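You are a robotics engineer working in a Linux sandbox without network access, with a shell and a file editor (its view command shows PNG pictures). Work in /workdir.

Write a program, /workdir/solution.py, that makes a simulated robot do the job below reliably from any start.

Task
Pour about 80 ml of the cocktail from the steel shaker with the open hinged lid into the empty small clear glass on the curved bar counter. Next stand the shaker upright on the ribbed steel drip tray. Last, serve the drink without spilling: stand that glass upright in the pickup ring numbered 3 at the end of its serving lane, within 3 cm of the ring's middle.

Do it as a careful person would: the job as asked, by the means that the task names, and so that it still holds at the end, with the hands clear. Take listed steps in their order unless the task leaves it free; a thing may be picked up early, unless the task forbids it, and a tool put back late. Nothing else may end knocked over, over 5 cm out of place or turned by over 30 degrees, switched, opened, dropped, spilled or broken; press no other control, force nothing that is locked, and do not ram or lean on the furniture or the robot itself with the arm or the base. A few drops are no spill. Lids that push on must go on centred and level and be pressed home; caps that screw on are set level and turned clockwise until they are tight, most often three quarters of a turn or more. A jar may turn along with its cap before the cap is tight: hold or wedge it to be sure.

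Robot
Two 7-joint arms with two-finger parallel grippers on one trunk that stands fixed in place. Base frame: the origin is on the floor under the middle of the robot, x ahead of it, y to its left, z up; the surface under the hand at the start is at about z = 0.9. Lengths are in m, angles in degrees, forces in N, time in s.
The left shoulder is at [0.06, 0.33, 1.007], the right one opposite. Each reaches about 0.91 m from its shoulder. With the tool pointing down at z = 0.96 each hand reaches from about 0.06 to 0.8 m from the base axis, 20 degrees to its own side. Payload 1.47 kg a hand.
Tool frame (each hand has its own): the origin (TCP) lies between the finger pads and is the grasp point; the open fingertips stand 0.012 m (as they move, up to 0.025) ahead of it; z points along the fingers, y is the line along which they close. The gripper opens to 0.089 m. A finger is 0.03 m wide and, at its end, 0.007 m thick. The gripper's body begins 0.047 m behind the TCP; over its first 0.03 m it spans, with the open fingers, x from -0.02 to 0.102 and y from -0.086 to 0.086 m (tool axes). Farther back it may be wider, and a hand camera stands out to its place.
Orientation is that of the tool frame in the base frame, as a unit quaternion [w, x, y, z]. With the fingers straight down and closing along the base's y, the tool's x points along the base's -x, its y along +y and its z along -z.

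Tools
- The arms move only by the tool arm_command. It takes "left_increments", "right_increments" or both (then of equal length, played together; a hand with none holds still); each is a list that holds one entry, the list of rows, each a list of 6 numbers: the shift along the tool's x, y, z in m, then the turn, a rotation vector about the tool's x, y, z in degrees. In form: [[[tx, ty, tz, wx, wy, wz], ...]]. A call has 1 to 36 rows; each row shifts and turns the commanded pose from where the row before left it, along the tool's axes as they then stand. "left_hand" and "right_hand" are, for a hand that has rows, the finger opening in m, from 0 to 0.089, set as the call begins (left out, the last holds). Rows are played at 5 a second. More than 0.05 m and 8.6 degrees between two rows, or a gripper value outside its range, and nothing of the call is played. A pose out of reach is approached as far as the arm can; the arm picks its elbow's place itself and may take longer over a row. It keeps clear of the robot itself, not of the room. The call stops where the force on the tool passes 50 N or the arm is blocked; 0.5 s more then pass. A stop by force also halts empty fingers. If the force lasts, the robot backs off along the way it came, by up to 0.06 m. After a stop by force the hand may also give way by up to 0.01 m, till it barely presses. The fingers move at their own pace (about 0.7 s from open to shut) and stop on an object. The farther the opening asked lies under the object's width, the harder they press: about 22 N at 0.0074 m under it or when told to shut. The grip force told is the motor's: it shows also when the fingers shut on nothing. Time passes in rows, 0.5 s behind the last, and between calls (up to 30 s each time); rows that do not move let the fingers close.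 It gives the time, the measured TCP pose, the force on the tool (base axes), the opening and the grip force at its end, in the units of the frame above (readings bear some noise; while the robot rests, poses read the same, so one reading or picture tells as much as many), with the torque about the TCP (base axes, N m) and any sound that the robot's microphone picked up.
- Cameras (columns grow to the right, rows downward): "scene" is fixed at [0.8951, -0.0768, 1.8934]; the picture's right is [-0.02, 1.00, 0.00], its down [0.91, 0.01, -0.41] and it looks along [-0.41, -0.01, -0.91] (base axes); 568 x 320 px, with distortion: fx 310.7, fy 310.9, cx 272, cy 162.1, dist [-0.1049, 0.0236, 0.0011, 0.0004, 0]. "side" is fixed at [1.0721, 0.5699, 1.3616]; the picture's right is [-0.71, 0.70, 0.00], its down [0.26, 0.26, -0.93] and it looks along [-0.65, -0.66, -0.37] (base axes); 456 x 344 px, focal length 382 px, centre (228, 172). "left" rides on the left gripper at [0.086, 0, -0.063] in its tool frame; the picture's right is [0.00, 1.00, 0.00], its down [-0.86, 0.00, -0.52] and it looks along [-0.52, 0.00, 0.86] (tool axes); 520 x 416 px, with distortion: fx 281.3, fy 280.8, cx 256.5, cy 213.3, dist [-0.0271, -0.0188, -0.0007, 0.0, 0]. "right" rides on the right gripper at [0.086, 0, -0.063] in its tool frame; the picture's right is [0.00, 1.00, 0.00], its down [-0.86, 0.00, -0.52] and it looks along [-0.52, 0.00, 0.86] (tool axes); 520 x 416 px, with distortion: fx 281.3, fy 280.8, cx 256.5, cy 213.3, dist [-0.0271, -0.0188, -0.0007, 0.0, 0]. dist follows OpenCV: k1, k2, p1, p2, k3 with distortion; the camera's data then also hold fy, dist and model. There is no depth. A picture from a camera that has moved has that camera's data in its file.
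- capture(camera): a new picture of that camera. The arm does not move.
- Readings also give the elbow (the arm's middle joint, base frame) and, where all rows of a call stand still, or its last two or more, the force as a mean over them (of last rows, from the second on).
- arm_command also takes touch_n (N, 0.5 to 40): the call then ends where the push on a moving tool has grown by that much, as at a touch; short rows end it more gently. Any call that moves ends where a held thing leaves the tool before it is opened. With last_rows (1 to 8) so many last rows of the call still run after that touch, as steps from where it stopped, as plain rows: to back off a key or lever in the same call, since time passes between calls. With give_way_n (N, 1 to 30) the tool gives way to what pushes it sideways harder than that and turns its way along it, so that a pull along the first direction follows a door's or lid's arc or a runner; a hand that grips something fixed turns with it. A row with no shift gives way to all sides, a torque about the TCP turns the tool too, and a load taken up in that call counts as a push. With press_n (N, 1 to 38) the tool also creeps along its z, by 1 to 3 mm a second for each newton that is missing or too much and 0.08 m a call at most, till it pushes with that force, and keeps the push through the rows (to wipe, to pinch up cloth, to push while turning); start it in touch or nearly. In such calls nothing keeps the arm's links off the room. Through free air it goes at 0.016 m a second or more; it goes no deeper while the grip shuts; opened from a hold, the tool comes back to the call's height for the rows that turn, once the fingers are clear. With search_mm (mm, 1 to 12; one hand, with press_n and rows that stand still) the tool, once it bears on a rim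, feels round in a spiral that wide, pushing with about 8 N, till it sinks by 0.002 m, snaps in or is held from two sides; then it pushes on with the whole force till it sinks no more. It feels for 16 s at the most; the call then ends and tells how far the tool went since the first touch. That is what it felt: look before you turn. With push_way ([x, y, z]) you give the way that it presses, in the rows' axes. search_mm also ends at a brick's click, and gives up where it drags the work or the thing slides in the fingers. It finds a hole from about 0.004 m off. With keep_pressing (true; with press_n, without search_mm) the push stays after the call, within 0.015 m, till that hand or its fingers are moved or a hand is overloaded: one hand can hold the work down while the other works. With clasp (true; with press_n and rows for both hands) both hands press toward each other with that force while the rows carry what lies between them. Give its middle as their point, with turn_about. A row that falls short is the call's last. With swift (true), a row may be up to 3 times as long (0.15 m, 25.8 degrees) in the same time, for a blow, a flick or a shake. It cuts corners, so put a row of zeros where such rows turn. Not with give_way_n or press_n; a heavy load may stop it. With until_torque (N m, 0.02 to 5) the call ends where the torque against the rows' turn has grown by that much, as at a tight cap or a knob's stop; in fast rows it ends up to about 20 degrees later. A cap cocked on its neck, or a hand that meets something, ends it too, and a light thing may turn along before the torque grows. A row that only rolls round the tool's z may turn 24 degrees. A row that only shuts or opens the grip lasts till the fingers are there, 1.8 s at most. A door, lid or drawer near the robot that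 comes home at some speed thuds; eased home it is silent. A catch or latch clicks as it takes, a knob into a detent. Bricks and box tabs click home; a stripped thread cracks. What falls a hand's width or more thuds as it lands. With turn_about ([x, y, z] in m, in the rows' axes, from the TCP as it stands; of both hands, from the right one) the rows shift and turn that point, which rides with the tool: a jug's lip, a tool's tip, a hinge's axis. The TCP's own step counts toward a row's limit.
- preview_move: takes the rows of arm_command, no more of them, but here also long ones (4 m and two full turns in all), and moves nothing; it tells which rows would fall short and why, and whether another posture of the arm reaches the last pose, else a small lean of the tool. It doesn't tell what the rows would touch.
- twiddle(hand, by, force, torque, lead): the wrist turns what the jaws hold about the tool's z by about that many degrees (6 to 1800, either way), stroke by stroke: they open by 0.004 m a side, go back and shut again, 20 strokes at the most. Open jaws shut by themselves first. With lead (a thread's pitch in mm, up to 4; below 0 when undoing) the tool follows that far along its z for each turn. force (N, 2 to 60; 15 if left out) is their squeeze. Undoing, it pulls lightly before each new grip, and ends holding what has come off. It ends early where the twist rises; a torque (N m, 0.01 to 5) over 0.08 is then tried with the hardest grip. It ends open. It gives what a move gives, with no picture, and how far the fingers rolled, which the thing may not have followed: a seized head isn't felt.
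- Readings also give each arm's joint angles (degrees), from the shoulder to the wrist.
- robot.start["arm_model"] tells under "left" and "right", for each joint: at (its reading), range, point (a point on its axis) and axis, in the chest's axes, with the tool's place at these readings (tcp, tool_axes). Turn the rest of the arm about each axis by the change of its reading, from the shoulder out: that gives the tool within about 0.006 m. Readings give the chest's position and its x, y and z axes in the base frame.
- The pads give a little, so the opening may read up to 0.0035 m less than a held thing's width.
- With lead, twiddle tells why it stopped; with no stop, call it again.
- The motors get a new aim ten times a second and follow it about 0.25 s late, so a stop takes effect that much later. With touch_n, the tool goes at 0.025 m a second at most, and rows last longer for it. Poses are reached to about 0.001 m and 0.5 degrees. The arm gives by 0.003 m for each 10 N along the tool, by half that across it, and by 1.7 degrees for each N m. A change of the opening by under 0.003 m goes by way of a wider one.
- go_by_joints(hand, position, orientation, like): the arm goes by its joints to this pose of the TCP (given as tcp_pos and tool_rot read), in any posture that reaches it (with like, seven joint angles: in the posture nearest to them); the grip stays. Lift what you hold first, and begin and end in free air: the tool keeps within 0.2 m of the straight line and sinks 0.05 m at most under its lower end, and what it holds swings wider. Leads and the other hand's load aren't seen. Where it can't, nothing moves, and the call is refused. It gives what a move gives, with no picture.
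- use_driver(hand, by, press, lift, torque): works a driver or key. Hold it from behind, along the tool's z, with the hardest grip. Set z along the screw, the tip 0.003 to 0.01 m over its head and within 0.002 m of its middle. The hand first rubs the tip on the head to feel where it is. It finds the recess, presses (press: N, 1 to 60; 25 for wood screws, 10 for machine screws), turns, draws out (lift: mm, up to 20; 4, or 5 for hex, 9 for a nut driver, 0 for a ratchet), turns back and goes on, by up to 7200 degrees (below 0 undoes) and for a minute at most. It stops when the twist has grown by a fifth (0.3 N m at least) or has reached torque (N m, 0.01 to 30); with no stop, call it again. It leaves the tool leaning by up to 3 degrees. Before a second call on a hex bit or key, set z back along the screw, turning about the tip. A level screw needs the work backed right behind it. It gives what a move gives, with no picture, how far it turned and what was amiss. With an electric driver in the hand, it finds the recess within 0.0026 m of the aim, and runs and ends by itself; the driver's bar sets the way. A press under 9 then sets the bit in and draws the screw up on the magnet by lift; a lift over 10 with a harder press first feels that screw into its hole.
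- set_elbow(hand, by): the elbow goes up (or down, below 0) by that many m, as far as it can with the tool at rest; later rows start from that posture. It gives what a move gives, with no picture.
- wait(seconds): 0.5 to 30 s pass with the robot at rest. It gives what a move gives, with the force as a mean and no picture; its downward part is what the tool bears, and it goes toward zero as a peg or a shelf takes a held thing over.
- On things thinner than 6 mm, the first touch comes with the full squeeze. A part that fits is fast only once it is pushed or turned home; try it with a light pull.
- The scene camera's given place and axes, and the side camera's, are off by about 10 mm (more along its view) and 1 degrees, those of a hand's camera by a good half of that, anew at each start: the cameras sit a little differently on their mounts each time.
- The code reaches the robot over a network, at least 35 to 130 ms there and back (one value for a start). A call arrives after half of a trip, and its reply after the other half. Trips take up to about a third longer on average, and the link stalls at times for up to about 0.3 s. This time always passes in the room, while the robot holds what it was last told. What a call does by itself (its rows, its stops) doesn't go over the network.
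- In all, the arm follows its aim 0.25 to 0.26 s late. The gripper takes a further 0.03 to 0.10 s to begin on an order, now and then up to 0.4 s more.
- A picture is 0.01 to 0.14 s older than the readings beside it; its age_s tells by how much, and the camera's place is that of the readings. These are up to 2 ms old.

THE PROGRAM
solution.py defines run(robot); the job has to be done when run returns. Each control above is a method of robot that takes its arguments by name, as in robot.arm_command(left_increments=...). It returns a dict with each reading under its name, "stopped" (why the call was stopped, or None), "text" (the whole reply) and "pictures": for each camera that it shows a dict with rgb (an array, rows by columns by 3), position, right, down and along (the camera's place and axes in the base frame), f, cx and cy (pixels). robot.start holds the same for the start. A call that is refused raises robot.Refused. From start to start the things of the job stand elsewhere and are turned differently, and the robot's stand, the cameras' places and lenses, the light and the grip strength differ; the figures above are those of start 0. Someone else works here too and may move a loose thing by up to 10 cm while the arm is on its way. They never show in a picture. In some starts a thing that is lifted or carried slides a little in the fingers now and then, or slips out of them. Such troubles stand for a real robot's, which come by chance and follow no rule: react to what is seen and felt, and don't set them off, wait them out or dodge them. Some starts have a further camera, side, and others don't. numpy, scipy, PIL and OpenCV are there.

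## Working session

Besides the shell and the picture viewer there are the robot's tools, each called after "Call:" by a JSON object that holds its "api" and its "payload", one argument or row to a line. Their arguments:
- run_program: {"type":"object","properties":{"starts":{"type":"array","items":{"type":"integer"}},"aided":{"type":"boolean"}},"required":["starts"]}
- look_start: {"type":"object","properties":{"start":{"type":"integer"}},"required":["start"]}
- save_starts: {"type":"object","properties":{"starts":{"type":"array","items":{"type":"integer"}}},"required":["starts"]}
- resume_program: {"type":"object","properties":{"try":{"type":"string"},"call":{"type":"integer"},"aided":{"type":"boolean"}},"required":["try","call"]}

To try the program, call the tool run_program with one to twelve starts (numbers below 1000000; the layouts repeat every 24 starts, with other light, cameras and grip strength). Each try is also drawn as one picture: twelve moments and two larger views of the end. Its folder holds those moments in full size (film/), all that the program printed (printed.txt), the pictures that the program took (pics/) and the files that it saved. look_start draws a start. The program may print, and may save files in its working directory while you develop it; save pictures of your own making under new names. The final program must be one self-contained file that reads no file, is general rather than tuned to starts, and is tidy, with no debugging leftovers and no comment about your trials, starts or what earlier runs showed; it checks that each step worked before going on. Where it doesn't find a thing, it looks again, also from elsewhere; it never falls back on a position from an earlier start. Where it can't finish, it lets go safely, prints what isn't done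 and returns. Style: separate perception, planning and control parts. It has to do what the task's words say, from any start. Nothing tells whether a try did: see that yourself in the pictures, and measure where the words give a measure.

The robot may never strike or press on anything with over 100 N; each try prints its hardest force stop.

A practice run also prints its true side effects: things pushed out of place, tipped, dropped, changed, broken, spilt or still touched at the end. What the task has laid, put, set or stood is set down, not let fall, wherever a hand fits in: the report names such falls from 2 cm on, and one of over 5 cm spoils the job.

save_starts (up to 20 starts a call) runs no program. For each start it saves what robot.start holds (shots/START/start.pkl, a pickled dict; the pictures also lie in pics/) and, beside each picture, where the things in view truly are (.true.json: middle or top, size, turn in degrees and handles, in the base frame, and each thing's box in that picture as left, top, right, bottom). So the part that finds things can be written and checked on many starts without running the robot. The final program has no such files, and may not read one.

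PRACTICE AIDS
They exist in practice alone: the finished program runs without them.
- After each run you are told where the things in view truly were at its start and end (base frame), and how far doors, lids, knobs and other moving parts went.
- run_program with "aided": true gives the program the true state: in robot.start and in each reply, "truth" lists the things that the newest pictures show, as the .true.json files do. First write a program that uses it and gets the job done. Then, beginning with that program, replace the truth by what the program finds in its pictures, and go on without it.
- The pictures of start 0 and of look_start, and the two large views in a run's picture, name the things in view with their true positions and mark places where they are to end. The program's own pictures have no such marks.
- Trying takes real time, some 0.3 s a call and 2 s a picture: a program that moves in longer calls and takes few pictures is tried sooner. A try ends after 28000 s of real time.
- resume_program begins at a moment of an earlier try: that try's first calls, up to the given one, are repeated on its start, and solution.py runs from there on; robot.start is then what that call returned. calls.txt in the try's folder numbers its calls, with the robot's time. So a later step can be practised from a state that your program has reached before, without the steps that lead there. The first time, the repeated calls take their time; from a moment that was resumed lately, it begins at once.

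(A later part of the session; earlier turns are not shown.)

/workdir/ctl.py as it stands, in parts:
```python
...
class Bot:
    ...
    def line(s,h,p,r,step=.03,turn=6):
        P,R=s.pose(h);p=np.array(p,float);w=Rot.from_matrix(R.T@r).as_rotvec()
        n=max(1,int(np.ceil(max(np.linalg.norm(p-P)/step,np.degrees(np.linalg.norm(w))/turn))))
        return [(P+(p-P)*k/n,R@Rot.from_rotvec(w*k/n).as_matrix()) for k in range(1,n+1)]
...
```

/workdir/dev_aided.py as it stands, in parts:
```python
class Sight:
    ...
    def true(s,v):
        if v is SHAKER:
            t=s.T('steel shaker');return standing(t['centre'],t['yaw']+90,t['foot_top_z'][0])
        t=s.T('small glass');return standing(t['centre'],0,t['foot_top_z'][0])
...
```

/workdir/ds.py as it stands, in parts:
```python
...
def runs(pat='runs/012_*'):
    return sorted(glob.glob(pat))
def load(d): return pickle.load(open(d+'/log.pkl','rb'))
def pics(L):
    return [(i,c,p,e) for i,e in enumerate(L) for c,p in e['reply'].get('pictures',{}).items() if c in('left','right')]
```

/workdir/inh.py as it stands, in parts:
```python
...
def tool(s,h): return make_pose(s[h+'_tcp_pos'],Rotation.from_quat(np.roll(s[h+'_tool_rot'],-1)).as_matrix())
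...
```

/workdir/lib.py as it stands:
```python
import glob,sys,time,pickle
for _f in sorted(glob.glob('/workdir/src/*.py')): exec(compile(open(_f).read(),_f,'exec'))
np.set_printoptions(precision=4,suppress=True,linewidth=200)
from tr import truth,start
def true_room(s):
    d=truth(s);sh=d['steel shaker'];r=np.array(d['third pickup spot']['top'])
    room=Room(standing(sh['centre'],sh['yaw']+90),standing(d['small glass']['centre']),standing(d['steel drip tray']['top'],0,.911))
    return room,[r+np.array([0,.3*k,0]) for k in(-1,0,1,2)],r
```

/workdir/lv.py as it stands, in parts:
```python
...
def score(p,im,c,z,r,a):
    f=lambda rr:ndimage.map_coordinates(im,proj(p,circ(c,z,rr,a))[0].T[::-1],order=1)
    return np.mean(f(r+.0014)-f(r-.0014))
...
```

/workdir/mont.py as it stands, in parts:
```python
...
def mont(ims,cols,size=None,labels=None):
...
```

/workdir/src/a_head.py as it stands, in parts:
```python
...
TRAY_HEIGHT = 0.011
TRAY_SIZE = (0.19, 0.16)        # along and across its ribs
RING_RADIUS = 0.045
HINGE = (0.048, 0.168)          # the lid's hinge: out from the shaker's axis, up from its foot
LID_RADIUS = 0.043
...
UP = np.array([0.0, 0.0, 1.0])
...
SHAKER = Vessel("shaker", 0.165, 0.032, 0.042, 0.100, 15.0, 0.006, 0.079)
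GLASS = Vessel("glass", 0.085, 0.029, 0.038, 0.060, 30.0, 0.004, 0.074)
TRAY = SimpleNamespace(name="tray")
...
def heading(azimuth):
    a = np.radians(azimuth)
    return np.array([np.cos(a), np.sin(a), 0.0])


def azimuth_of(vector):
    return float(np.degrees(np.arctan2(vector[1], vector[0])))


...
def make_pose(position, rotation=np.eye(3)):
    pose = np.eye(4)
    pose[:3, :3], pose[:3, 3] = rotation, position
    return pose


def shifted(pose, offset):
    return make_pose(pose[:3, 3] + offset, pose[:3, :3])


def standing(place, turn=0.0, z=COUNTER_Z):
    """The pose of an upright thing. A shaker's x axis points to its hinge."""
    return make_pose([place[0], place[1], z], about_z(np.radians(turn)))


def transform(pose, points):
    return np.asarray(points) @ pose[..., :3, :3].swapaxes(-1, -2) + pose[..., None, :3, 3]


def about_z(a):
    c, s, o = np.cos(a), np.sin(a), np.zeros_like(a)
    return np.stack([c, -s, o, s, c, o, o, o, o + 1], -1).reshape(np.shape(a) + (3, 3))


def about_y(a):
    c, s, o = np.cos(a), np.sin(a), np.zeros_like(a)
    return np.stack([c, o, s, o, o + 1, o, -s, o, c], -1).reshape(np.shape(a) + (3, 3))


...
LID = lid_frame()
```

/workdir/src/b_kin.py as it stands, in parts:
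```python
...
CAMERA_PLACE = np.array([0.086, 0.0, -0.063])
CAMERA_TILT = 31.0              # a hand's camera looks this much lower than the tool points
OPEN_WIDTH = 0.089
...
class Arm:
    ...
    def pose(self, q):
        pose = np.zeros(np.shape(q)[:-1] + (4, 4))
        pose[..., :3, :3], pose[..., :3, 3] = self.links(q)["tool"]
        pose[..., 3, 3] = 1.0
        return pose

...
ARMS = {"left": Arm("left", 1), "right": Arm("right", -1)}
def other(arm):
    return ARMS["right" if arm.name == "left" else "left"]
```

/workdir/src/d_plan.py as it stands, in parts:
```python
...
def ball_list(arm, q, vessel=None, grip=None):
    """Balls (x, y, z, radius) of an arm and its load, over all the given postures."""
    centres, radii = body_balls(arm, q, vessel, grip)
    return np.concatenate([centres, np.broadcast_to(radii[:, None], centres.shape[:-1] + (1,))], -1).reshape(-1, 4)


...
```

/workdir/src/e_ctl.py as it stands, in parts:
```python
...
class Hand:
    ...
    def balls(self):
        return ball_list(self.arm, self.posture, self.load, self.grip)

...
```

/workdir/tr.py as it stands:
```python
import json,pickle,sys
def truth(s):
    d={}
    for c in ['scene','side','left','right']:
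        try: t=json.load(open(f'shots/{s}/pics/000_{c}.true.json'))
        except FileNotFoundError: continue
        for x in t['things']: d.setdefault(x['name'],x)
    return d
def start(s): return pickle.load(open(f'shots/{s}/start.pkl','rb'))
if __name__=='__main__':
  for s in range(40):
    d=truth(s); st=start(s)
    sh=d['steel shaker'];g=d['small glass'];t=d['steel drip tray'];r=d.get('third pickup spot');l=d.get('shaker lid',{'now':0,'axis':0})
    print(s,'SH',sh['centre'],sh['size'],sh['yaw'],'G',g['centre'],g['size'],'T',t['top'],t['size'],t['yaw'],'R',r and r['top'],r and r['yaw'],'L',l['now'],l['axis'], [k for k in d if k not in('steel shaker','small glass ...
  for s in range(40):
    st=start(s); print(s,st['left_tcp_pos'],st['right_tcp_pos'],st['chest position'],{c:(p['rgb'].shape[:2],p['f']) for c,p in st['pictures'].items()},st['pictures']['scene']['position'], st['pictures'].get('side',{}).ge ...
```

View /workdir/v/a.png

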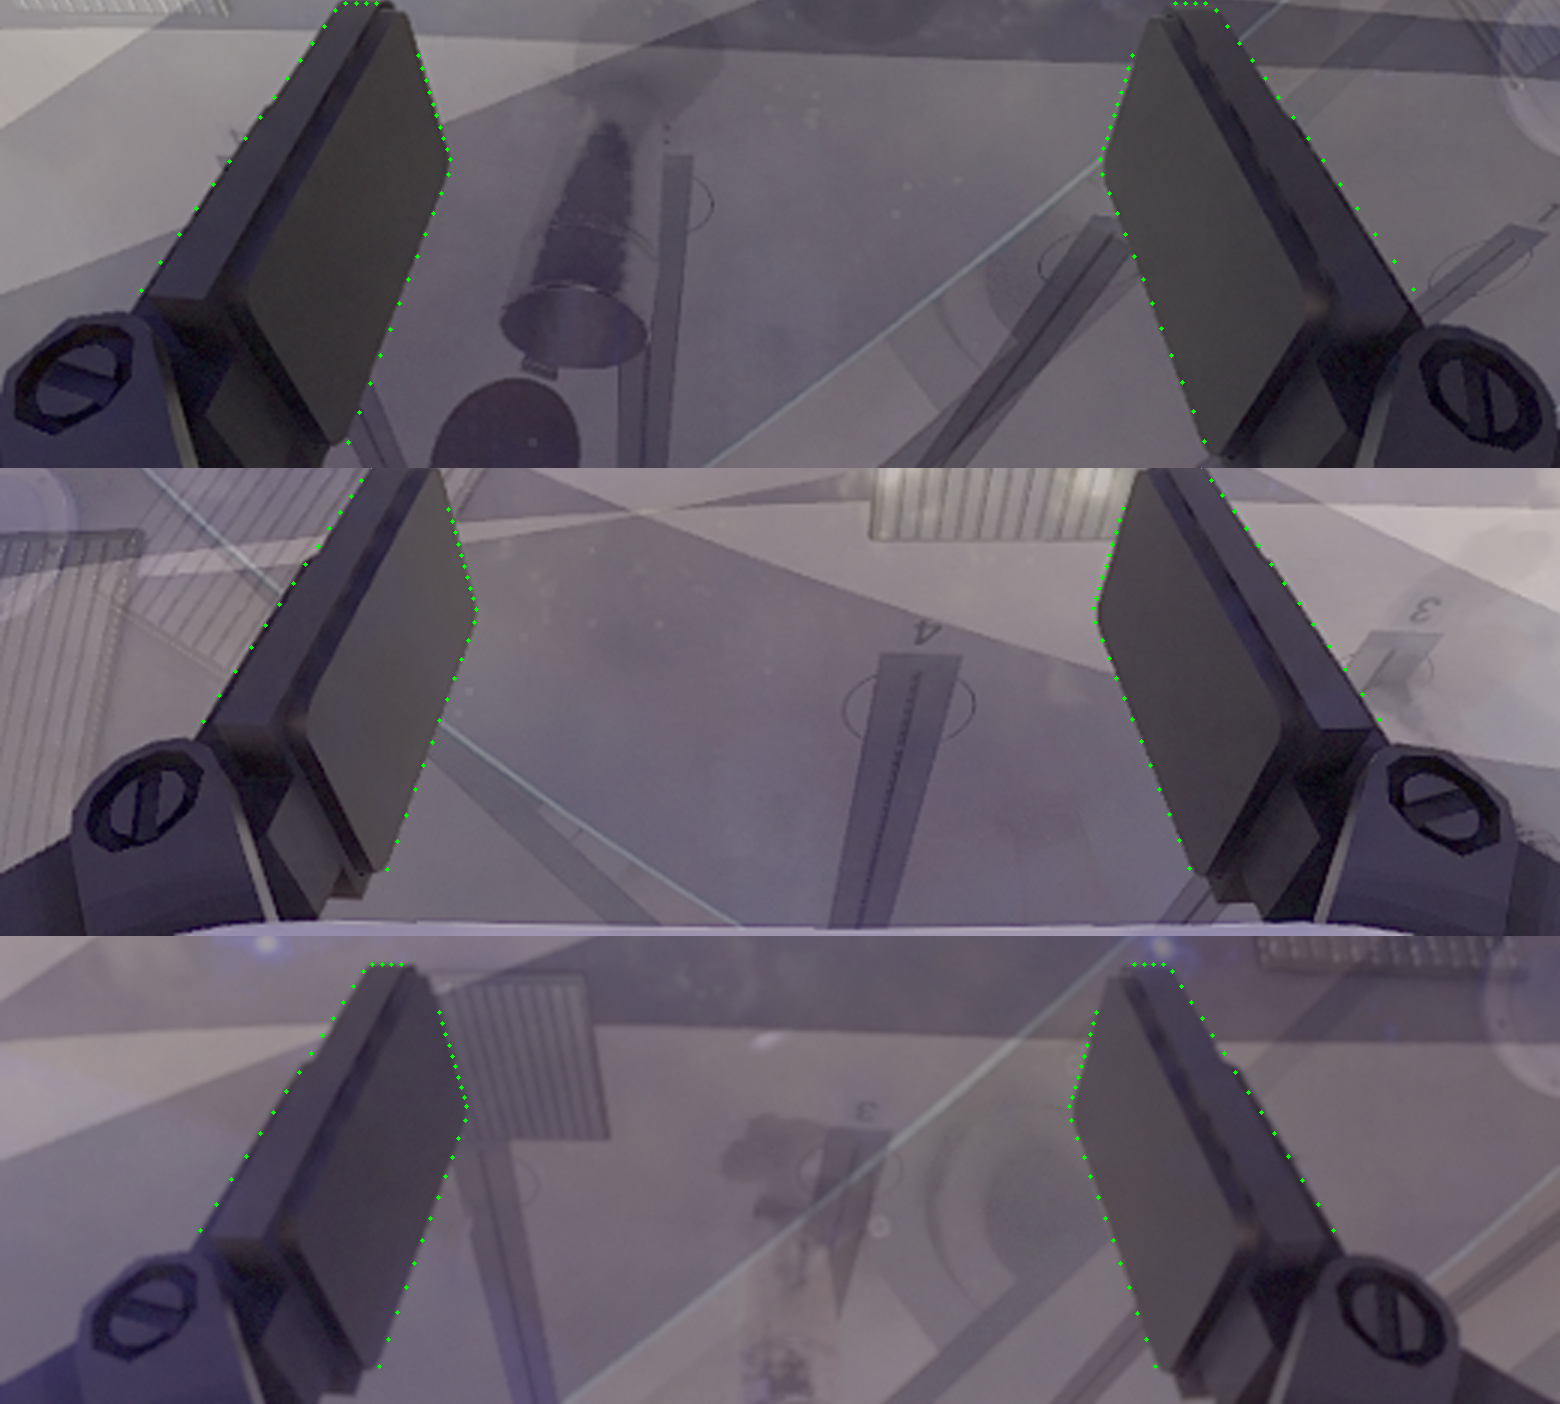

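```bash
cd /workdir && cat > src/c_see.py <<'E'
# ======================================================================================
# Perception: the things' contours are projected into the hands' pictures and matched to their edges
# ======================================================================================

# A contour is a stack of two arrays: points, and their tangents.

NOMINAL_MOUNT = make_pose(CAMERA_PLACE, about_y(np.radians(-CAMERA_TILT)) @ about_z(np.pi / 2))
# The open left finger in the tool frame: its outline as the hand's camera sees it, and its knuckle.
FINGER = np.array([(0.015, 0.0540, -0.026), (0.015, 0.0524, 0.0127), (0.015, 0.0470, 0.0127),
                   (0.010, 0.0443, 0.0119), (-0.0131, 0.0443, 0.0119), (-0.0135, 0.0443, -0.025)])
KNUCKLE = np.array([(-0.0135, 0.0443, -0.045), (0.016, 0.080, -0.045), (0.016, 0.064, -0.027)])


def blur(image, sigma):
    return cv2.GaussianBlur(image, (0, 0), sigma)


def edge_field(rgb):
    """Each pixel's edge direction, as a vector at twice its angle. Faint edges count much like strong ones."""
    smooth = blur(rgb.astype(np.float32), 0.7)
    gx, gy = (cv2.Scharr(smooth, cv2.CV_32F, *order, scale=1 / 32) for order in ((1, 0), (0, 1)))
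    tensor = blur(np.dstack([(gx * gx - gy * gy).sum(2), 2 * (gx * gy).sum(2), (gx * gx + gy * gy).sum(2)]), 0.7)
    energy = tensor[..., 2]
    grain = np.exp(blur(np.log(energy + 0.05), 8.0))
    return tensor[..., :2] / (0.5 * energy + 0.5 * blur(energy, 2.5) + grain)[..., None]


def grid(*axes):
    return np.stack(np.meshgrid(*axes, indexing="ij"), -1).reshape(-1, len(axes))


def strokes(corners, count):
    """A contour along a line through the corners."""
    corners = np.asarray(corners, float)
    steps = np.diff(corners, axis=0)
    ends = np.r_[0.0, np.cumsum(np.linalg.norm(steps, axis=1))]
    at = (np.arange(count) + 0.5) / count * ends[-1]
    k = np.searchsorted(ends, at) - 1
    tangents = steps[k] / np.diff(ends)[k, None]
    return np.stack([corners[k] + tangents * (at - ends[k])[:, None], tangents])


def arc(radius, z, count, reach=180.0, middle=0.0):
    """A contour along a level circle, that far to both sides of the azimuth middle."""
    angles = middle + reach * ((np.arange(count) + 0.5) / count * 2 - 1)
    return np.array([[radius * heading(a) + UP * z for a in angles], [heading(a + 90.0) for a in angles]])


def joined(*contours):
    return np.concatenate(contours, 1)


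class View:
    def __init__(self, picture):
        self.rgb, self.edges = picture["rgb"], edge_field(picture["rgb"])
        self.focal = (picture["f"], picture.get("fy", picture["f"]))
        self.centre, self.bend = (picture["cx"], picture["cy"]), picture.get("dist", np.zeros(5))
        self.pose = make_pose(picture["position"], np.array([picture[axis] for axis in ("right", "down", "along")]).T)

    def pixels(self, local):
        x, y = (local[..., k] / np.maximum(local[..., 2], 0.005) for k in (0, 1))
        square = np.minimum(x * x + y * y, 2.0)
        scale = 1 + square * (np.float32(self.bend[0]) + square * np.float32(self.bend[1]))
        return x * scale * self.focal[0] + self.centre[0], y * scale * self.focal[1] + self.centre[1]

    def match(self, points, tangents):
        """points, tangents in camera frame (n, m, 3)"""
        u, v = self.pixels(points.astype(np.float32))
        du, dv = (tangents[..., k] * points[..., 2] - points[..., k] * tangents[..., 2] for k in (0, 1))
        edge = cv2.remap(self.edges, u, v, cv2.INTER_LINEAR)
        return (edge[..., 0] * (dv * dv - du * du) - edge[..., 1] * 2 * du * dv) / (du * du + dv * dv + 1e-12)


E
sed -i 's/^CAMERA_TILT = 31.0  /CAMERA_TILT = 31.2  /' src/b_kin.py
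cat > f4.py <<'E'
from lib import *;from ds import *;from cam import *;from mont import *
S=joined(strokes(FINGER[0:2],14),strokes(FINGER[1:3],4),strokes(FINGER[3:5],10),strokes(FINGER[4:6],12));S=joined(S,S*[1,-1,1]);R=NOMINAL_MOUNT[:3,:3]
def sc(v,T):
    P=(S[0]-CAMERA_PLACE-T[:,None])@R;return v.match(P,np.broadcast_to(S[1]@R,P.shape)).mean(1)
def fit(v):
    T=grid(*[np.arange(-.014,.0141,.001)]*3);s=sc(v,T);t=T[s.argmax()]
    T=t+grid(*[np.arange(-.0008,.00081,.0002)]*3);s=sc(v,T);return T[s.argmax()]
OUT=[]
for d in runs():
    L=load(d)
    if len(L)<20: continue
    for h in('left','right'):
        PP=[(i,p,e) for i,c,p,e in pics(L) if c==h]
        V=[View(p) for i,p,e in PP[:4]];v=V[0];v.edges=np.mean([w.edges for w in V],0);t=fit(v)
        for i,p,e in PP:
            v=View(p);v.pose[:3,3]+=v.pose[:3,:3]@R.T@t;v.edges=v.edges.astype(np.float16)
            OUT.append((d,i,h,v.__dict__,e['truth'],e['tag'],e['job']))
pickle.dump(OUT,open('views.pkl','wb'));print(len(OUT))
E
time OMP_NUM_THREADS=1 python f4.py; ls -la views.pkl
```

```text
542
-rw-r--r-- 1 agent agent 821478295 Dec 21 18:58 views.pkl
real	0m30.579s
user	0m26.061s
sys	0m4.645s
```

```bash
cd /workdir && cat > f5.py <<'E'
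from lib import *;from ds import *;from cam import *;from mont import *
O=pickle.load(open('views.pkl','rb'))
def mk(dct):
    v=View.__new__(View);v.__dict__.update(dct);v.edges=v.edges.astype(np.float32);return v
def ev(v,P,T):
    R=v.pose[:3,:3];return v.match((P-v.pose[:3,3])@R,np.broadcast_to(T@R,P.shape))
ims=[];lab=[]
for name,H,rs,zs in(('small glass',.085,np.arange(.02,.046,.0005),np.arange(-.01,.1,.001)),('steel shaker',.165,np.arange(.025,.051,.0005),np.arange(-.01,.18,.001))):
  for full in ((0,1) if H<.1 else (0,)):
    acc=np.zeros((3,len(zs),len(rs)));n=0
    for d,i,h,dct,T,tag,job in O:
        if 'confirm' not in tag: continue
        t=T[name];c=np.array([*t['centre'][:2],t['foot_top_z'][0]]);v=mk(dct);loc=(c+UP*H/2-v.pose[:3,3])@v.pose[:3,:3]
        if loc[2]>.25 or np.hypot(*loc[:2])>.4*loc[2]: continue
        if H<.1 and full!=(abs(T['steel shaker']['foot_top_z'][0]-.911)<.004): continue
        az=azimuth_of(v.pose[:3,3]-c);G=grid(zs,rs);n+=1
        for k,mid in enumerate((0,180,90)):
            A=arc(1,0,16,50,az+mid) if k<2 else joined(arc(1,0,8,25,az+90),arc(1,0,8,25,az-90))
            acc[k]+=ev(v,c+A[0]*G[:,1,None,None]+UP*G[:,0,None,None],A[1]).mean(1).reshape(len(zs),-1)
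    acc/=n;print(name,full,n)
    for k in range(3):
        a=acc[k];mx=(a==cv2.dilate(a,np.ones((7,5))))&(a>.25);print(' ',['near','far','side'][k],[(round(rs[j],4),round(zs[i],3),round(a[i,j],2)) for i,j in zip(*np.nonzero(mx))].__repr__().replace('np.float64',''))
        ims.append(cv2.applyColorMap(cv2.resize(np.uint8(np.clip(a[::-1]+.2,0,1)*255),None,fx=2,fy=4,interpolation=0),cv2.COLORMAP_JET));lab.append(name[6]+str(full)+'nfs'[k])
cv2.imwrite('v/a.png',mont(ims,9,(110,770),lab))
E
time OMP_NUM_THREADS=1 python f5.py
```

```text
small glass 0 28
  near [((0.0205), (-0.005), (0.25)), ((0.028), (0.002), (0.62)), ((0.0355), (0.084), (0.45))]
  far [((0.0275), (0.004), (0.51)), ((0.038), (0.087), (0.56))]
  side [((0.027), (0.011), (0.38)), ((0.0375), (0.088), (0.5))]
small glass 1 39
  near [((0.0435), (-0.008), (0.32)), ((0.0265), (0.01), (0.68)), ((0.02), (0.017), (0.26)), ((0.0245), (0.027), (0.29)), ((0.0275), (0.036), (0.28)), ((0.033), (0.074), (0.33)), ((0.0345), (0.081), (0.36)), ((0.037), (0.088), (0.36))]
  far [((0.0395), (-0.01), (0.28)), ((0.026), (0.014), (0.38)), ((0.0235), (0.019), (0.38)), ((0.028), (0.02), (0.53)), ((0.0345), (0.035), (0.72)), ((0.033), (0.037), (0.72)), ((0.0385), (0.087), (0.64))]
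  side [((0.031), (0.041), (0.73)), ((0.038), (0.087), (0.56))]
steel shaker 0 44
  near [((0.0345), (-0.004), (0.36)), ((0.0335), (0.015), (0.44)), ((0.0285), (0.105), (0.41)), ((0.0365), (0.114), (0.5)), ((0.0425), (0.121), (0.61)), ((0.039), (0.123), (0.54)), ((0.0415), (0.128), (0.57)), ((0.0425), (0.164), (0.64))]
  far [((0.044), (0.166), (0.86)), ((0.0415), (0.167), (0.85)), ((0.0335), (0.169), (0.57)), ((0.0295), (0.17), (0.49)), ((0.025), (0.171), (0.44)), ((0.031), (0.174), (0.39)), ((0.029), (0.175), (0.4)), ((0.027), (0.176), (0.39)), ((0.025), (0.177), (0.38))]
  side [((0.042), (0.167), (0.75))]
real	0m7.963s
user	0m5.693s
sys	0m2.409s
```

View /workdir/v/a.png

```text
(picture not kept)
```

```bash
cd /workdir; cat > f6.py <<'E'
from lib import *;from ds import *;from cam import *;from mont import *
O=pickle.load(open('views.pkl','rb'))
def mk(dct):
    v=View.__new__(View);v.__dict__.update(dct);v.edges=v.edges.astype(np.float32);return v
def rect(v,c,yaw,hx,hy,step):
    G=grid(np.arange(hx,-hx,-step),np.arange(hy,-hy,-step));n=len(np.arange(hx,-hx,-step))
    P=c+np.c_[G,0*G[:,0]]@about_z(np.radians(yaw)).T;u,w=v.pixels(((P-v.pose[:3,3])@v.pose[:3,:3]).astype(np.float32).reshape(n,-1,3))
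    return cv2.remap(v.rgb,u,w,cv2.INTER_CUBIC),((u>0)&(u<520)&(w>0)&(w<290)).all()
ims=[]
for name,yaw,hx,hy,st in(('third pickup spot',-6,.13,.065,.0005),('steel drip tray',0,.13,.11,.0005)):
    A=[]
    for d,i,h,dct,T,tag,job in O:
        if name not in T or 'look_over' not in tag: continue
        v=mk(dct);im,ok=rect(v,np.array(T[name].get('top',T[name].get('centre'))),yaw,hx,hy,st)
        if ok: A.append(im)
    print(len(A));m=gam(np.mean(A,0),.7)
    for k in range(0,m.shape[0],20): cv2.line(m,(0,k),(8 if (k-260)%100 else 25,k),(0,255,0))
    for k in range(-200,201,20): cv2.line(m,(m.shape[1]//2+k,0),(m.shape[1]//2+k,8 if k%100 else 25),(0,255,0))
    ims+= [m]+[gam(a,.7) for a in A[::len(A)//2][:2 if hy<.1 else 0]]
cv2.imwrite('v/a.png',np.hstack(ims))
E
time OMP_NUM_THREADS=1 python f6.py
```

```text
56
13
real	0m6.482s
user	0m4.853s
sys	0m1.816s
```

View /workdir/v/a.png

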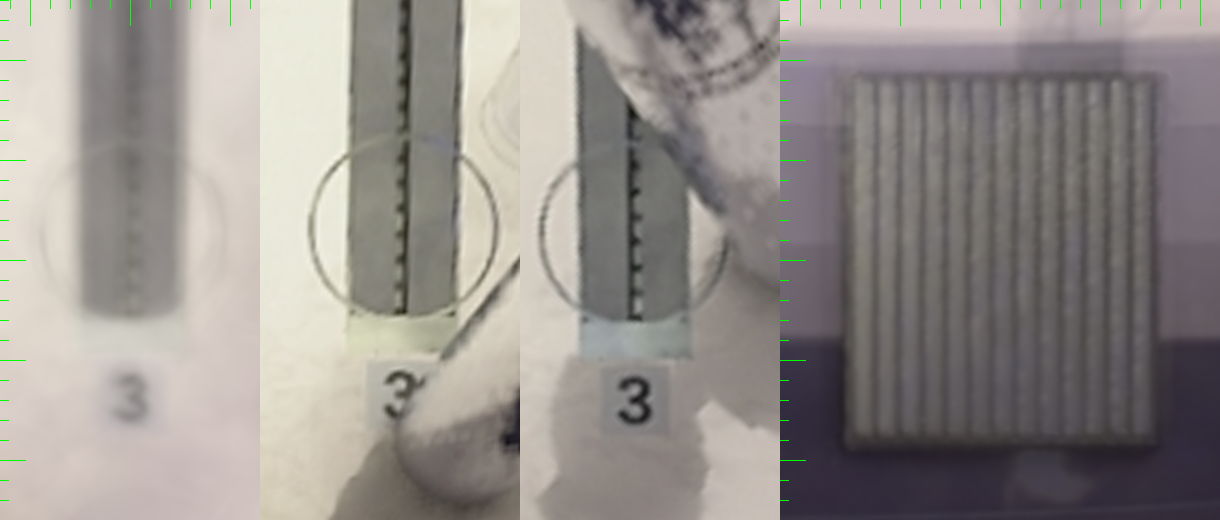

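```bash
cd /workdir; cat > src/c_see.py <<'E'
# ======================================================================================
# Perception: the things' contours are projected into the hands' pictures and matched to their edges
# ======================================================================================

DOUBT = 0.2                     # what a piece of contour in plain view scores less if no edge follows it
COUNTER_AREA = (np.arange(0.32, 1.04, 0.003), np.arange(-0.5, 0.6, 0.003))
NOMINAL_MOUNT = make_pose(CAMERA_PLACE, about_y(np.radians(-CAMERA_TILT)) @ about_z(np.pi / 2))
# The open left finger in the tool frame: its outline as the hand's camera sees it, and its knuckle.
FINGER = np.array([(0.0137, 0.0540, -0.027), (0.0137, 0.0524, 0.0120), (0.0137, 0.0470, 0.0120),
                   (0.0087, 0.0443, 0.0112), (-0.0144, 0.0443, 0.0112), (-0.0148, 0.0443, -0.026)])
KNUCKLE = np.array([(-0.0148, 0.0443, -0.05), (0.015, 0.075, -0.05), (0.015, 0.066, -0.027)])
# Numerals as lines through points (to the right, up), in shares of their height.
NUMERALS = {
    1: [(-.25, .33), (.03, .43), (.03, -.43), (-.25, -.43), (.3, -.43)],
    2: [(-.27, .36), (0, .44), (.2, .36), (.24, .18), (.05, -.08), (-.26, -.42), (.32, -.42)],
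    3: [(-.25, .39), (.05, .44), (.22, .34), (.2, .12), (-.1, .03), (.2, -.06), (.26, -.28), (.05, -.44), (-.28, -.38)],
    4: [(.14, -.46), (.14, .44), (-.32, -.2), (.36, -.2)],
}


# ---- contours: a stack of points and of their tangents ----

def strokes(corners, count):
    """A contour along a line through the corners."""
    corners = np.asarray(corners, float)
    steps = np.diff(corners, axis=0)
    ends = np.r_[0.0, np.cumsum(np.linalg.norm(steps, axis=1))]
    at = (np.arange(count) + 0.5) / count * ends[-1]
    k = np.searchsorted(ends, at) - 1
    tangents = steps[k] / np.diff(ends)[k, None]
    return np.stack([corners[k] + tangents * (at - ends[k])[:, None], tangents])


def circle(radius, z, count):
    angles = (np.arange(count) + 0.5) * 360.0 / count
    return np.array([[radius * heading(a) + UP * z for a in angles], [heading(a + 90.0) for a in angles]])


def joined(*contours):
    return np.concatenate(contours, -2)


def with_mirror_image(contour):
    return joined(contour, contour * [1, -1, 1])


def placed(contour, positions, rotations=np.eye(3)):
    """The contour at many places."""
    points, tangents = (part @ rotations.swapaxes(-1, -2) for part in contour)
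    return points + positions[:, None], tangents


def at_height(places, z):
    return np.column_stack([places[:, :2], np.broadcast_to(z, len(places))])


def vessel_contour(vessel, feet, eye):
    """What an eye sees of a vessel that stands at the places: its rim, its two sides, and its foot and bead."""
    slope = (vessel.rim_radius - vessel.foot_radius) / vessel.height
    toward = (eye - feet).astype(np.float32)
    facing = np.arctan2(toward[:, 1:2], toward[:, :1])
    to_side = np.arccos(np.minimum((vessel.foot_radius + slope * toward[:, 2:]) / np.hypot(toward[:, :1], toward[:, 1:2]), 0.8))
    # A piece: its angle from the eye's side, as a fixed part and a share of to_side; radius, height; 1 if upright.
    pieces = [(a, 0, vessel.rim_radius, vessel.height, 0) for a in np.linspace(0, 2 * np.pi, 30, endpoint=False)]
    pieces += [(0, side, vessel.foot_radius + slope * z, z, 1)
               for side in (-1, 1) for z in np.linspace(0.1, 0.7, 8) * vessel.height]
    if vessel is GLASS:
        pieces += [(a, 0, GLASS_FLOOR[0], GLASS_FLOOR[1], 0) for a in np.linspace(0, 2 * np.pi, 14, endpoint=False)]
    else:
        pieces += [(0, share, *rib, 0) for rib in (SHAKER_BEAD, (vessel.foot_radius, 0)) for share in np.linspace(-0.8, 0.8, 7)]
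    fixed, share, radius, z, upright = np.array(pieces, np.float32).T
    cos, sin = np.cos(facing + fixed + share * to_side), np.sin(facing + fixed + share * to_side)
    points = np.stack(np.broadcast_arrays(radius * cos, radius * sin, z), -1) + feet[:, None].astype(np.float32)
    return points, np.stack(np.broadcast_arrays(np.where(upright, slope * cos, -sin), np.where(upright, slope * sin, cos), upright), -1)


FINGER_CONTOUR = with_mirror_image(joined(strokes(FINGER[0:2], 14), strokes(FINGER[1:3], 4),
                                          strokes(FINGER[3:5], 10), strokes(FINGER[4:6], 12)))
LID_CONTOUR = np.stack([transform(LID, circle(LID_RADIUS, 0.0, 32)[0]), circle(LID_RADIUS, 0.0, 32)[1] @ LID[:3, :3].T])
RING_CONTOUR = circle(RING_RADIUS, 0.0, 32)
LANE_CONTOUR = with_mirror_image(strokes([(0.0, LANE_WIDTH / 2, 0.0), (0.25, LANE_WIDTH / 2, 0.0)], 12))


# ---- pictures ----

@dataclass(frozen=True)
class Shot:
    """A picture from a hand, and the balls (x, y, z, radius) of what may stand in its way."""
    hand: str
    picture: dict
    screens: np.ndarray


def blur(image, sigma):
    return cv2.GaussianBlur(image, (0, 0), sigma)


def edge_field(rgb, scale=1.0):
    """Each pixel's edge direction, as a vector at twice its angle. Faint edges count much like strong ones."""
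    smooth = blur(rgb.astype(np.float32), 0.7 * scale)
    gx, gy = (cv2.Scharr(smooth, cv2.CV_32F, *order, scale=scale / 32) for order in ((1, 0), (0, 1)))
    tensor = blur(np.dstack([(gx * gx - gy * gy).sum(2), 2 * (gx * gy).sum(2), (gx * gx + gy * gy).sum(2)]), 0.7 * scale)
    energy = tensor[..., 2]
    grain = np.exp(blur(np.log(energy + 0.05), 8.0 * scale))
    return tensor[..., :2] / (0.5 * energy + 0.5 * blur(energy, 2.5 * scale) + grain)[..., None]


class View:
    """A shot made ready for matching. offset is how far the camera sits off its nominal place, in the tool frame."""

    def __init__(self, shot, offset=np.zeros(3), scale=1.0):
        picture = shot.picture
        self.rgb, self.edges = picture["rgb"], edge_field(picture["rgb"], scale)
        self.focal = (float(picture["f"]), float(picture.get("fy", picture["f"])))
        self.centre = (float(picture["cx"]), float(picture["cy"]))
        self.bend = [float(k) for k in picture.get("dist", (0, 0))[:2]]
        axes = np.array([picture[axis] for axis in ("right", "down", "along")]).T
        self.tool = make_pose(picture["position"], axes) @ np.linalg.inv(NOMINAL_MOUNT)
        self.pose = self.tool @ shifted(NOMINAL_MOUNT, offset)
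        self.depth = np.full(self.rgb.shape[:2], 9.0, np.float32)      # how far each pixel sees unhindered
        self.screen(shot.screens)

    @property
    def eye(self):
        return self.pose[:3, 3]

    def local(self, points):
        return (points - self.eye).astype(np.float32) @ self.pose[:3, :3].astype(np.float32)

    def pixels(self, local):
        x, y = (local[..., k] / np.maximum(local[..., 2], 0.005) for k in (0, 1))
        square = np.minimum(x * x + y * y, 2.0)
        scale = 1 + square * (self.bend[0] + square * self.bend[1])
        return x * scale * self.focal[0] + self.centre[0], y * scale * self.focal[1] + self.centre[1]

    def screen(self, balls):
        """Leave out what lies behind the balls."""
        rows, columns = np.ogrid[:self.depth.shape[0], :self.depth.shape[1]]
        x, y = (columns - self.centre[0]) / self.focal[0], (rows - self.centre[1]) / self.focal[1]
        length = np.sqrt(x * x + y * y + 1)
        for centre, radius in zip(self.local(balls[:, :3]), balls[:, 3]):
            if centre[2] > radius:
                hidden = x * centre[0] + y * centre[1] + centre[2] > length * np.sqrt(centre @ centre - radius ** 2)
                self.depth[hidden] = np.minimum(self.depth[hidden], centre[2])

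    def screen_fingers(self):
        for mirror in ([1, 1, 1], [1, -1, 1]):
            corners = self.pixels(self.local(transform(self.tool, np.vstack([FINGER, KNUCKLE]) * mirror)))
            outline = [np.int32(np.column_stack(corners))]
            cv2.fillPoly(self.depth, outline, 0.0)
            cv2.polylines(self.depth, outline, True, 0.0, 9)
        return self

    def sees(self, local):
        return local[..., 2].clip(0.01) < cv2.remap(self.depth, *self.pixels(local), cv2.INTER_NEAREST) * (local[..., 2] > 0.01)

    def support(self, points, tangents, doubt=DOUBT):
        """How well edges follow each of many contours: about 0.5 for a true one, 0 if hidden, -doubt for a false one."""
        local, tangents = self.local(points), tangents.astype(np.float32) @ self.pose[:3, :3].astype(np.float32)
        du, dv = (tangents[..., k] * local[..., 2] - local[..., k] * tangents[..., 2] for k in (0, 1))
        edge = cv2.remap(self.edges, *self.pixels(local), cv2.INTER_LINEAR)
        along = (edge[..., 0] * (dv * dv - du * du) - edge[..., 1] * 2 * du * dv) / (du * du + dv * dv + 1e-12)
        return ((along - doubt) * self.sees(local)).mean(-1)


# ---- searching ----

def grid(*axes):
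    return np.stack(np.meshgrid(*axes, indexing="ij"), -1).reshape(-1, len(axes))


def score_map(score, axes):
    trials = grid(*axes)
    scores = [score(trials[k:k + 4000]) for k in range(0, len(trials), 4000)]
    return np.concatenate(scores).reshape([len(axis) for axis in axes])


def peaks(scores, axes, count, apart=3):
    """The places and heights of a map's highest peaks."""
    tops = np.flatnonzero(scores == ndimage.maximum_filter(scores, apart))
    tops = tops[np.argsort(-scores.flat[tops])[:count]]
    return grid(*axes)[tops], scores.flat[tops]


def climb(score, starts, steps):
    """Refine each start with ever finer steps. Gives the results and their scores, the best first."""
    pattern = grid(*[(-1, 0, 1)] * len(steps)) * steps
    for scale in (1.0, 1.0, 0.5, 0.5, 0.25):
        trials = starts[:, None] + pattern * scale
        scores = np.array([score(around) for around in trials])
        starts = trials[np.arange(len(trials)), scores.argmax(1)]
    order = np.argsort(-scores.max(1))
    return starts[order], scores.max(1)[order]


def search(score, axes, count=12):
    return climb(score, peaks(score_map(score, axes), axes, count)[0], [(axis[1] - axis[0]) / 2 for axis in axes])


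def around(middle, reach, step):
    return middle + step * np.arange(-int(reach / step), int(reach / step) + 1)


def agreement(views, score, axes=COUNTER_AREA):
    """The sum of the views' scores over the counter; each view may be a few mm off."""
    total = sum(cv2.dilate(score_map(lambda places: score(view, places), axes), np.ones((5, 5))) for view in views)
    return blur(total, 1.2)


# ---- the things ----

def camera_offset(shots):
    """Where a hand's camera truly sits, from where its open fingers are in the pictures."""
    view = View(shots[0])
    view.edges, view.depth[:] = np.mean([edge_field(shot.picture["rgb"]) for shot in shots], 0), 9.0
    axes = view.tool[:3, :3]
    return search(lambda offsets: view.support(*placed(FINGER_CONTOUR, view.tool[:3, 3] - offsets @ axes.T, axes), 0.0),
                  [around(0.0, 0.019, 0.001)] * 3)[0][0]


def vessel_support(vessel, view, feet):
    return view.support(*vessel_contour(vessel, feet, view.eye))


E
python - <<'E'
p='/workdir/src/a_head.py';s=open(p).read()
s=s.replace('''TRAY_SIZE = (0.19, 0.16)        # along and across its ribs
RING_RADIUS = 0.045
''','''TRAY_SIZE = (0.187, 0.158)      # along and across its ribs
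RING_RADIUS = 0.0465
LANE_WIDTH = 0.055
LABEL_BEFORE = 0.083            # a ring's number stands this far before its middle
NUMERAL_HEIGHT = 0.023
GLASS_FLOOR = (0.0275, 0.003)   # radius and height
SHAKER_BEAD = (0.0415, 0.124)
''')
open(p,'w').write(s)
E
cat > ds.py <<'E'
from lib import *
def runs(pat='runs/012_*'):
    return [d for d in sorted(glob.glob(pat)) if not d.endswith('012_start115') and not d.endswith('009_start43')]
def load(d): return pickle.load(open(d+'/log.pkl','rb'))
def tool_of(s,h): return make_pose(s[h+'_tcp_pos'],Rotation.from_quat(np.roll(s[h+'_tool_rot'],-1)).as_matrix())
def shots(L):
    out=[]
    for i,e in enumerate(L):
        for c,p in e['reply'].get('pictures',{}).items():
            if c in ARMS:
                o=other(ARMS[c]);ld=(e['job'] or {}).get('loads',{}).get(o.name,(None,None));v={None:None,'shaker':SHAKER,'glass':GLASS}[ld[0]]
                out.append((i,Shot(c,p,ball_list(o,np.radians(e['state'][o.name+'_joint angles']),v,ld[1])),e))
    return out
def first_survey(S): return [s for i,s,e in S if i==0 or ('look_over' in e['tag'] and i<34)]
def tpose(e,v):
    if v is TRAY:
        t=e['truth']['steel drip tray'];return standing(t.get('top',t.get('centre')),t['yaw']+90,.911)
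    t=e['truth']['steel shaker' if v is SHAKER else 'small glass'];return standing(t['centre'],t['yaw']+90,t['foot_top_z'][0])
E
cat > g1.py <<'E'
from ds import *
OFF={}
for d in runs()+runs('runs/009*'):
    L=load(d);S=shots(L);F=first_survey(S);t=time.time()
    off={h:camera_offset([s for s in F if s.hand==h]) for h in ARMS};OFF[d]=off;t1=time.time()
    V=[View(s,off[s.hand]).screen_fingers() for s in F];t2=time.time();o='%s n%d'%(d[-8:],len(F));e=S[len(F)-1][2]
    for v in(SHAKER,GLASS):
        M=agreement(V,lambda w,p:vessel_support(v,w,at_height(p,.9)));P,s=peaks(M,COUNTER_AREA,3,15);T=tpose(e,v)[:2,3]
        o+=' | %s err %s %.2f  2nd %.2f %s'%(v.name,((P[0]-T)*1000).round(),s[0],s[1],P[1])
    print(o,'t %.1f %.1f %.1f'%(t1-t,t2-t1,time.time()-t2),flush=True)
pickle.dump(OFF,open('off.pkl','wb'))
E
OMP_NUM_THREADS=1 python g1.py
```

```text
start100 n8 | shaker err [1. 0.] 2.63  2nd 0.13 [ 0.32  -0.431] | glass err [3. 1.] 0.86  2nd 0.28 [0.677 0.418] t 1.8 0.4 15.8
start102 n8 | shaker err [ 2. -1.] 0.88  2nd 0.42 [0.905 0.214] | glass err [ 3. -1.] 2.62  2nd 0.24 [0.779 0.454] t 1.8 0.4 14.9
start103 n8 | shaker err [ 1. -1.] 2.05  2nd 0.03 [0.377 0.418] | glass err [-1. -3.] 0.69  2nd 0.21 [0.719 0.424] t 1.8 0.4 14.4
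start104 n8 | shaker err [-3. -3.] 1.48  2nd 0.15 [ 0.92  -0.155] | glass err [ 1. -2.] 1.84  2nd 0.26 [0.962 0.169] t 1.8 0.4 14.3
start107 n8 | shaker err [-1. -2.] 1.97  2nd 0.34 [ 0.746 -0.332] | glass err [ 1. -2.] 2.57  2nd 0.26 [0.671 0.463] t 1.7 0.4 13.5
start108 n8 | shaker err [-2.  1.] 2.28  2nd 0.19 [0.875 0.007] | glass err [1. 1.] 1.55  2nd 0.31 [0.65  0.031] t 1.4 0.3 12.0
start117 n8 | shaker err [-3. -1.] 1.82  2nd 0.19 [ 0.854 -0.146] | glass err [-6. -5.] 1.47  2nd 0.24 [ 0.779 -0.248] t 1.7 0.5 13.8
_start96 n8 | shaker err [ 3. -1.] 2.07  2nd 0.29 [ 0.671 -0.293] | glass err [-1.  3.] 2.68  2nd 0.39 [0.506 0.181] t 1.7 0.4 12.9
_start97 n8 | shaker err [0. 0.] 1.70  2nd 0.58 [0.854 0.103] | glass err [3. 2.] 3.95  2nd 0.38 [0.674 0.457] t 1.7 0.4 13.3
_start98 n8 | shaker err [1. 0.] 1.26  2nd 0.28 [0.68  0.268] | glass err [0. 2.] 3.07  2nd 0.38 [0.509 0.352] t 1.5 0.4 13.8
_start99 n8 | shaker err [-1.  1.] 2.37  2nd 0.42 [ 0.542 -0.083] | glass err [1. 0.] 2.27  2nd 0.39 [0.671 0.157] t 1.9 0.4 14.5
_start48 n8 | shaker err [ 0. -1.] 1.62  2nd 0.41 [ 0.671 -0.296] | glass err [2. 0.] 2.81  2nd 0.41 [0.509 0.184] t 1.6 0.4 13.5
_start53 n8 | shaker err [1. 0.] 1.49  2nd 0.33 [0.635 0.001] | glass err [0. 0.] 2.76  2nd 0.32 [0.671 0.46 ] t 1.5 0.4 12.0
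_start56 n8 | shaker err [ 3. -3.] 1.64  2nd 0.11 [1.037 0.259] | glass err [ 1. -5.] 2.04  2nd 0.48 [0.977 0.181] t 1.5 0.4 11.4
```

```bash
cd /workdir && cat > g2.py <<'E'
from ds import *;from cam import gam;from mont import *
OFF=pickle.load(open('off.pkl','rb'));ims=[];lab=[]
for d,v in(('runs/012_start100',GLASS),('runs/012_start103',GLASS),('runs/012_start102',SHAKER)):
    L=load(d);S=shots(L);F=first_survey(S);e=S[len(F)-1][2];T=tpose(e,v)
    for s in F:
        w=View(s,OFF[d][s.hand]).screen_fingers();P,sc=search(lambda p:vessel_support(v,w,at_height(p,.9)),[around(T[0,3],.008,.002),around(T[1,3],.008,.002)])
        u,r=w.pixels(w.local(T[:3,3]+UP*v.height/2));im=gam(w.rgb,.8);im[w.depth<9]//=2
        ims.append(cv2.resize(cv2.getRectSubPix(im,(110,110),(float(np.clip(u,0,520)),float(np.clip(r,0,416)))),None,fx=2,fy=2));lab.append('%.2f'%sc[0])
cv2.imwrite('v/a.png',mont(ims,8,None,lab))
E
OMP_NUM_THREADS=1 python g2.py
```

```text
(no output)
```

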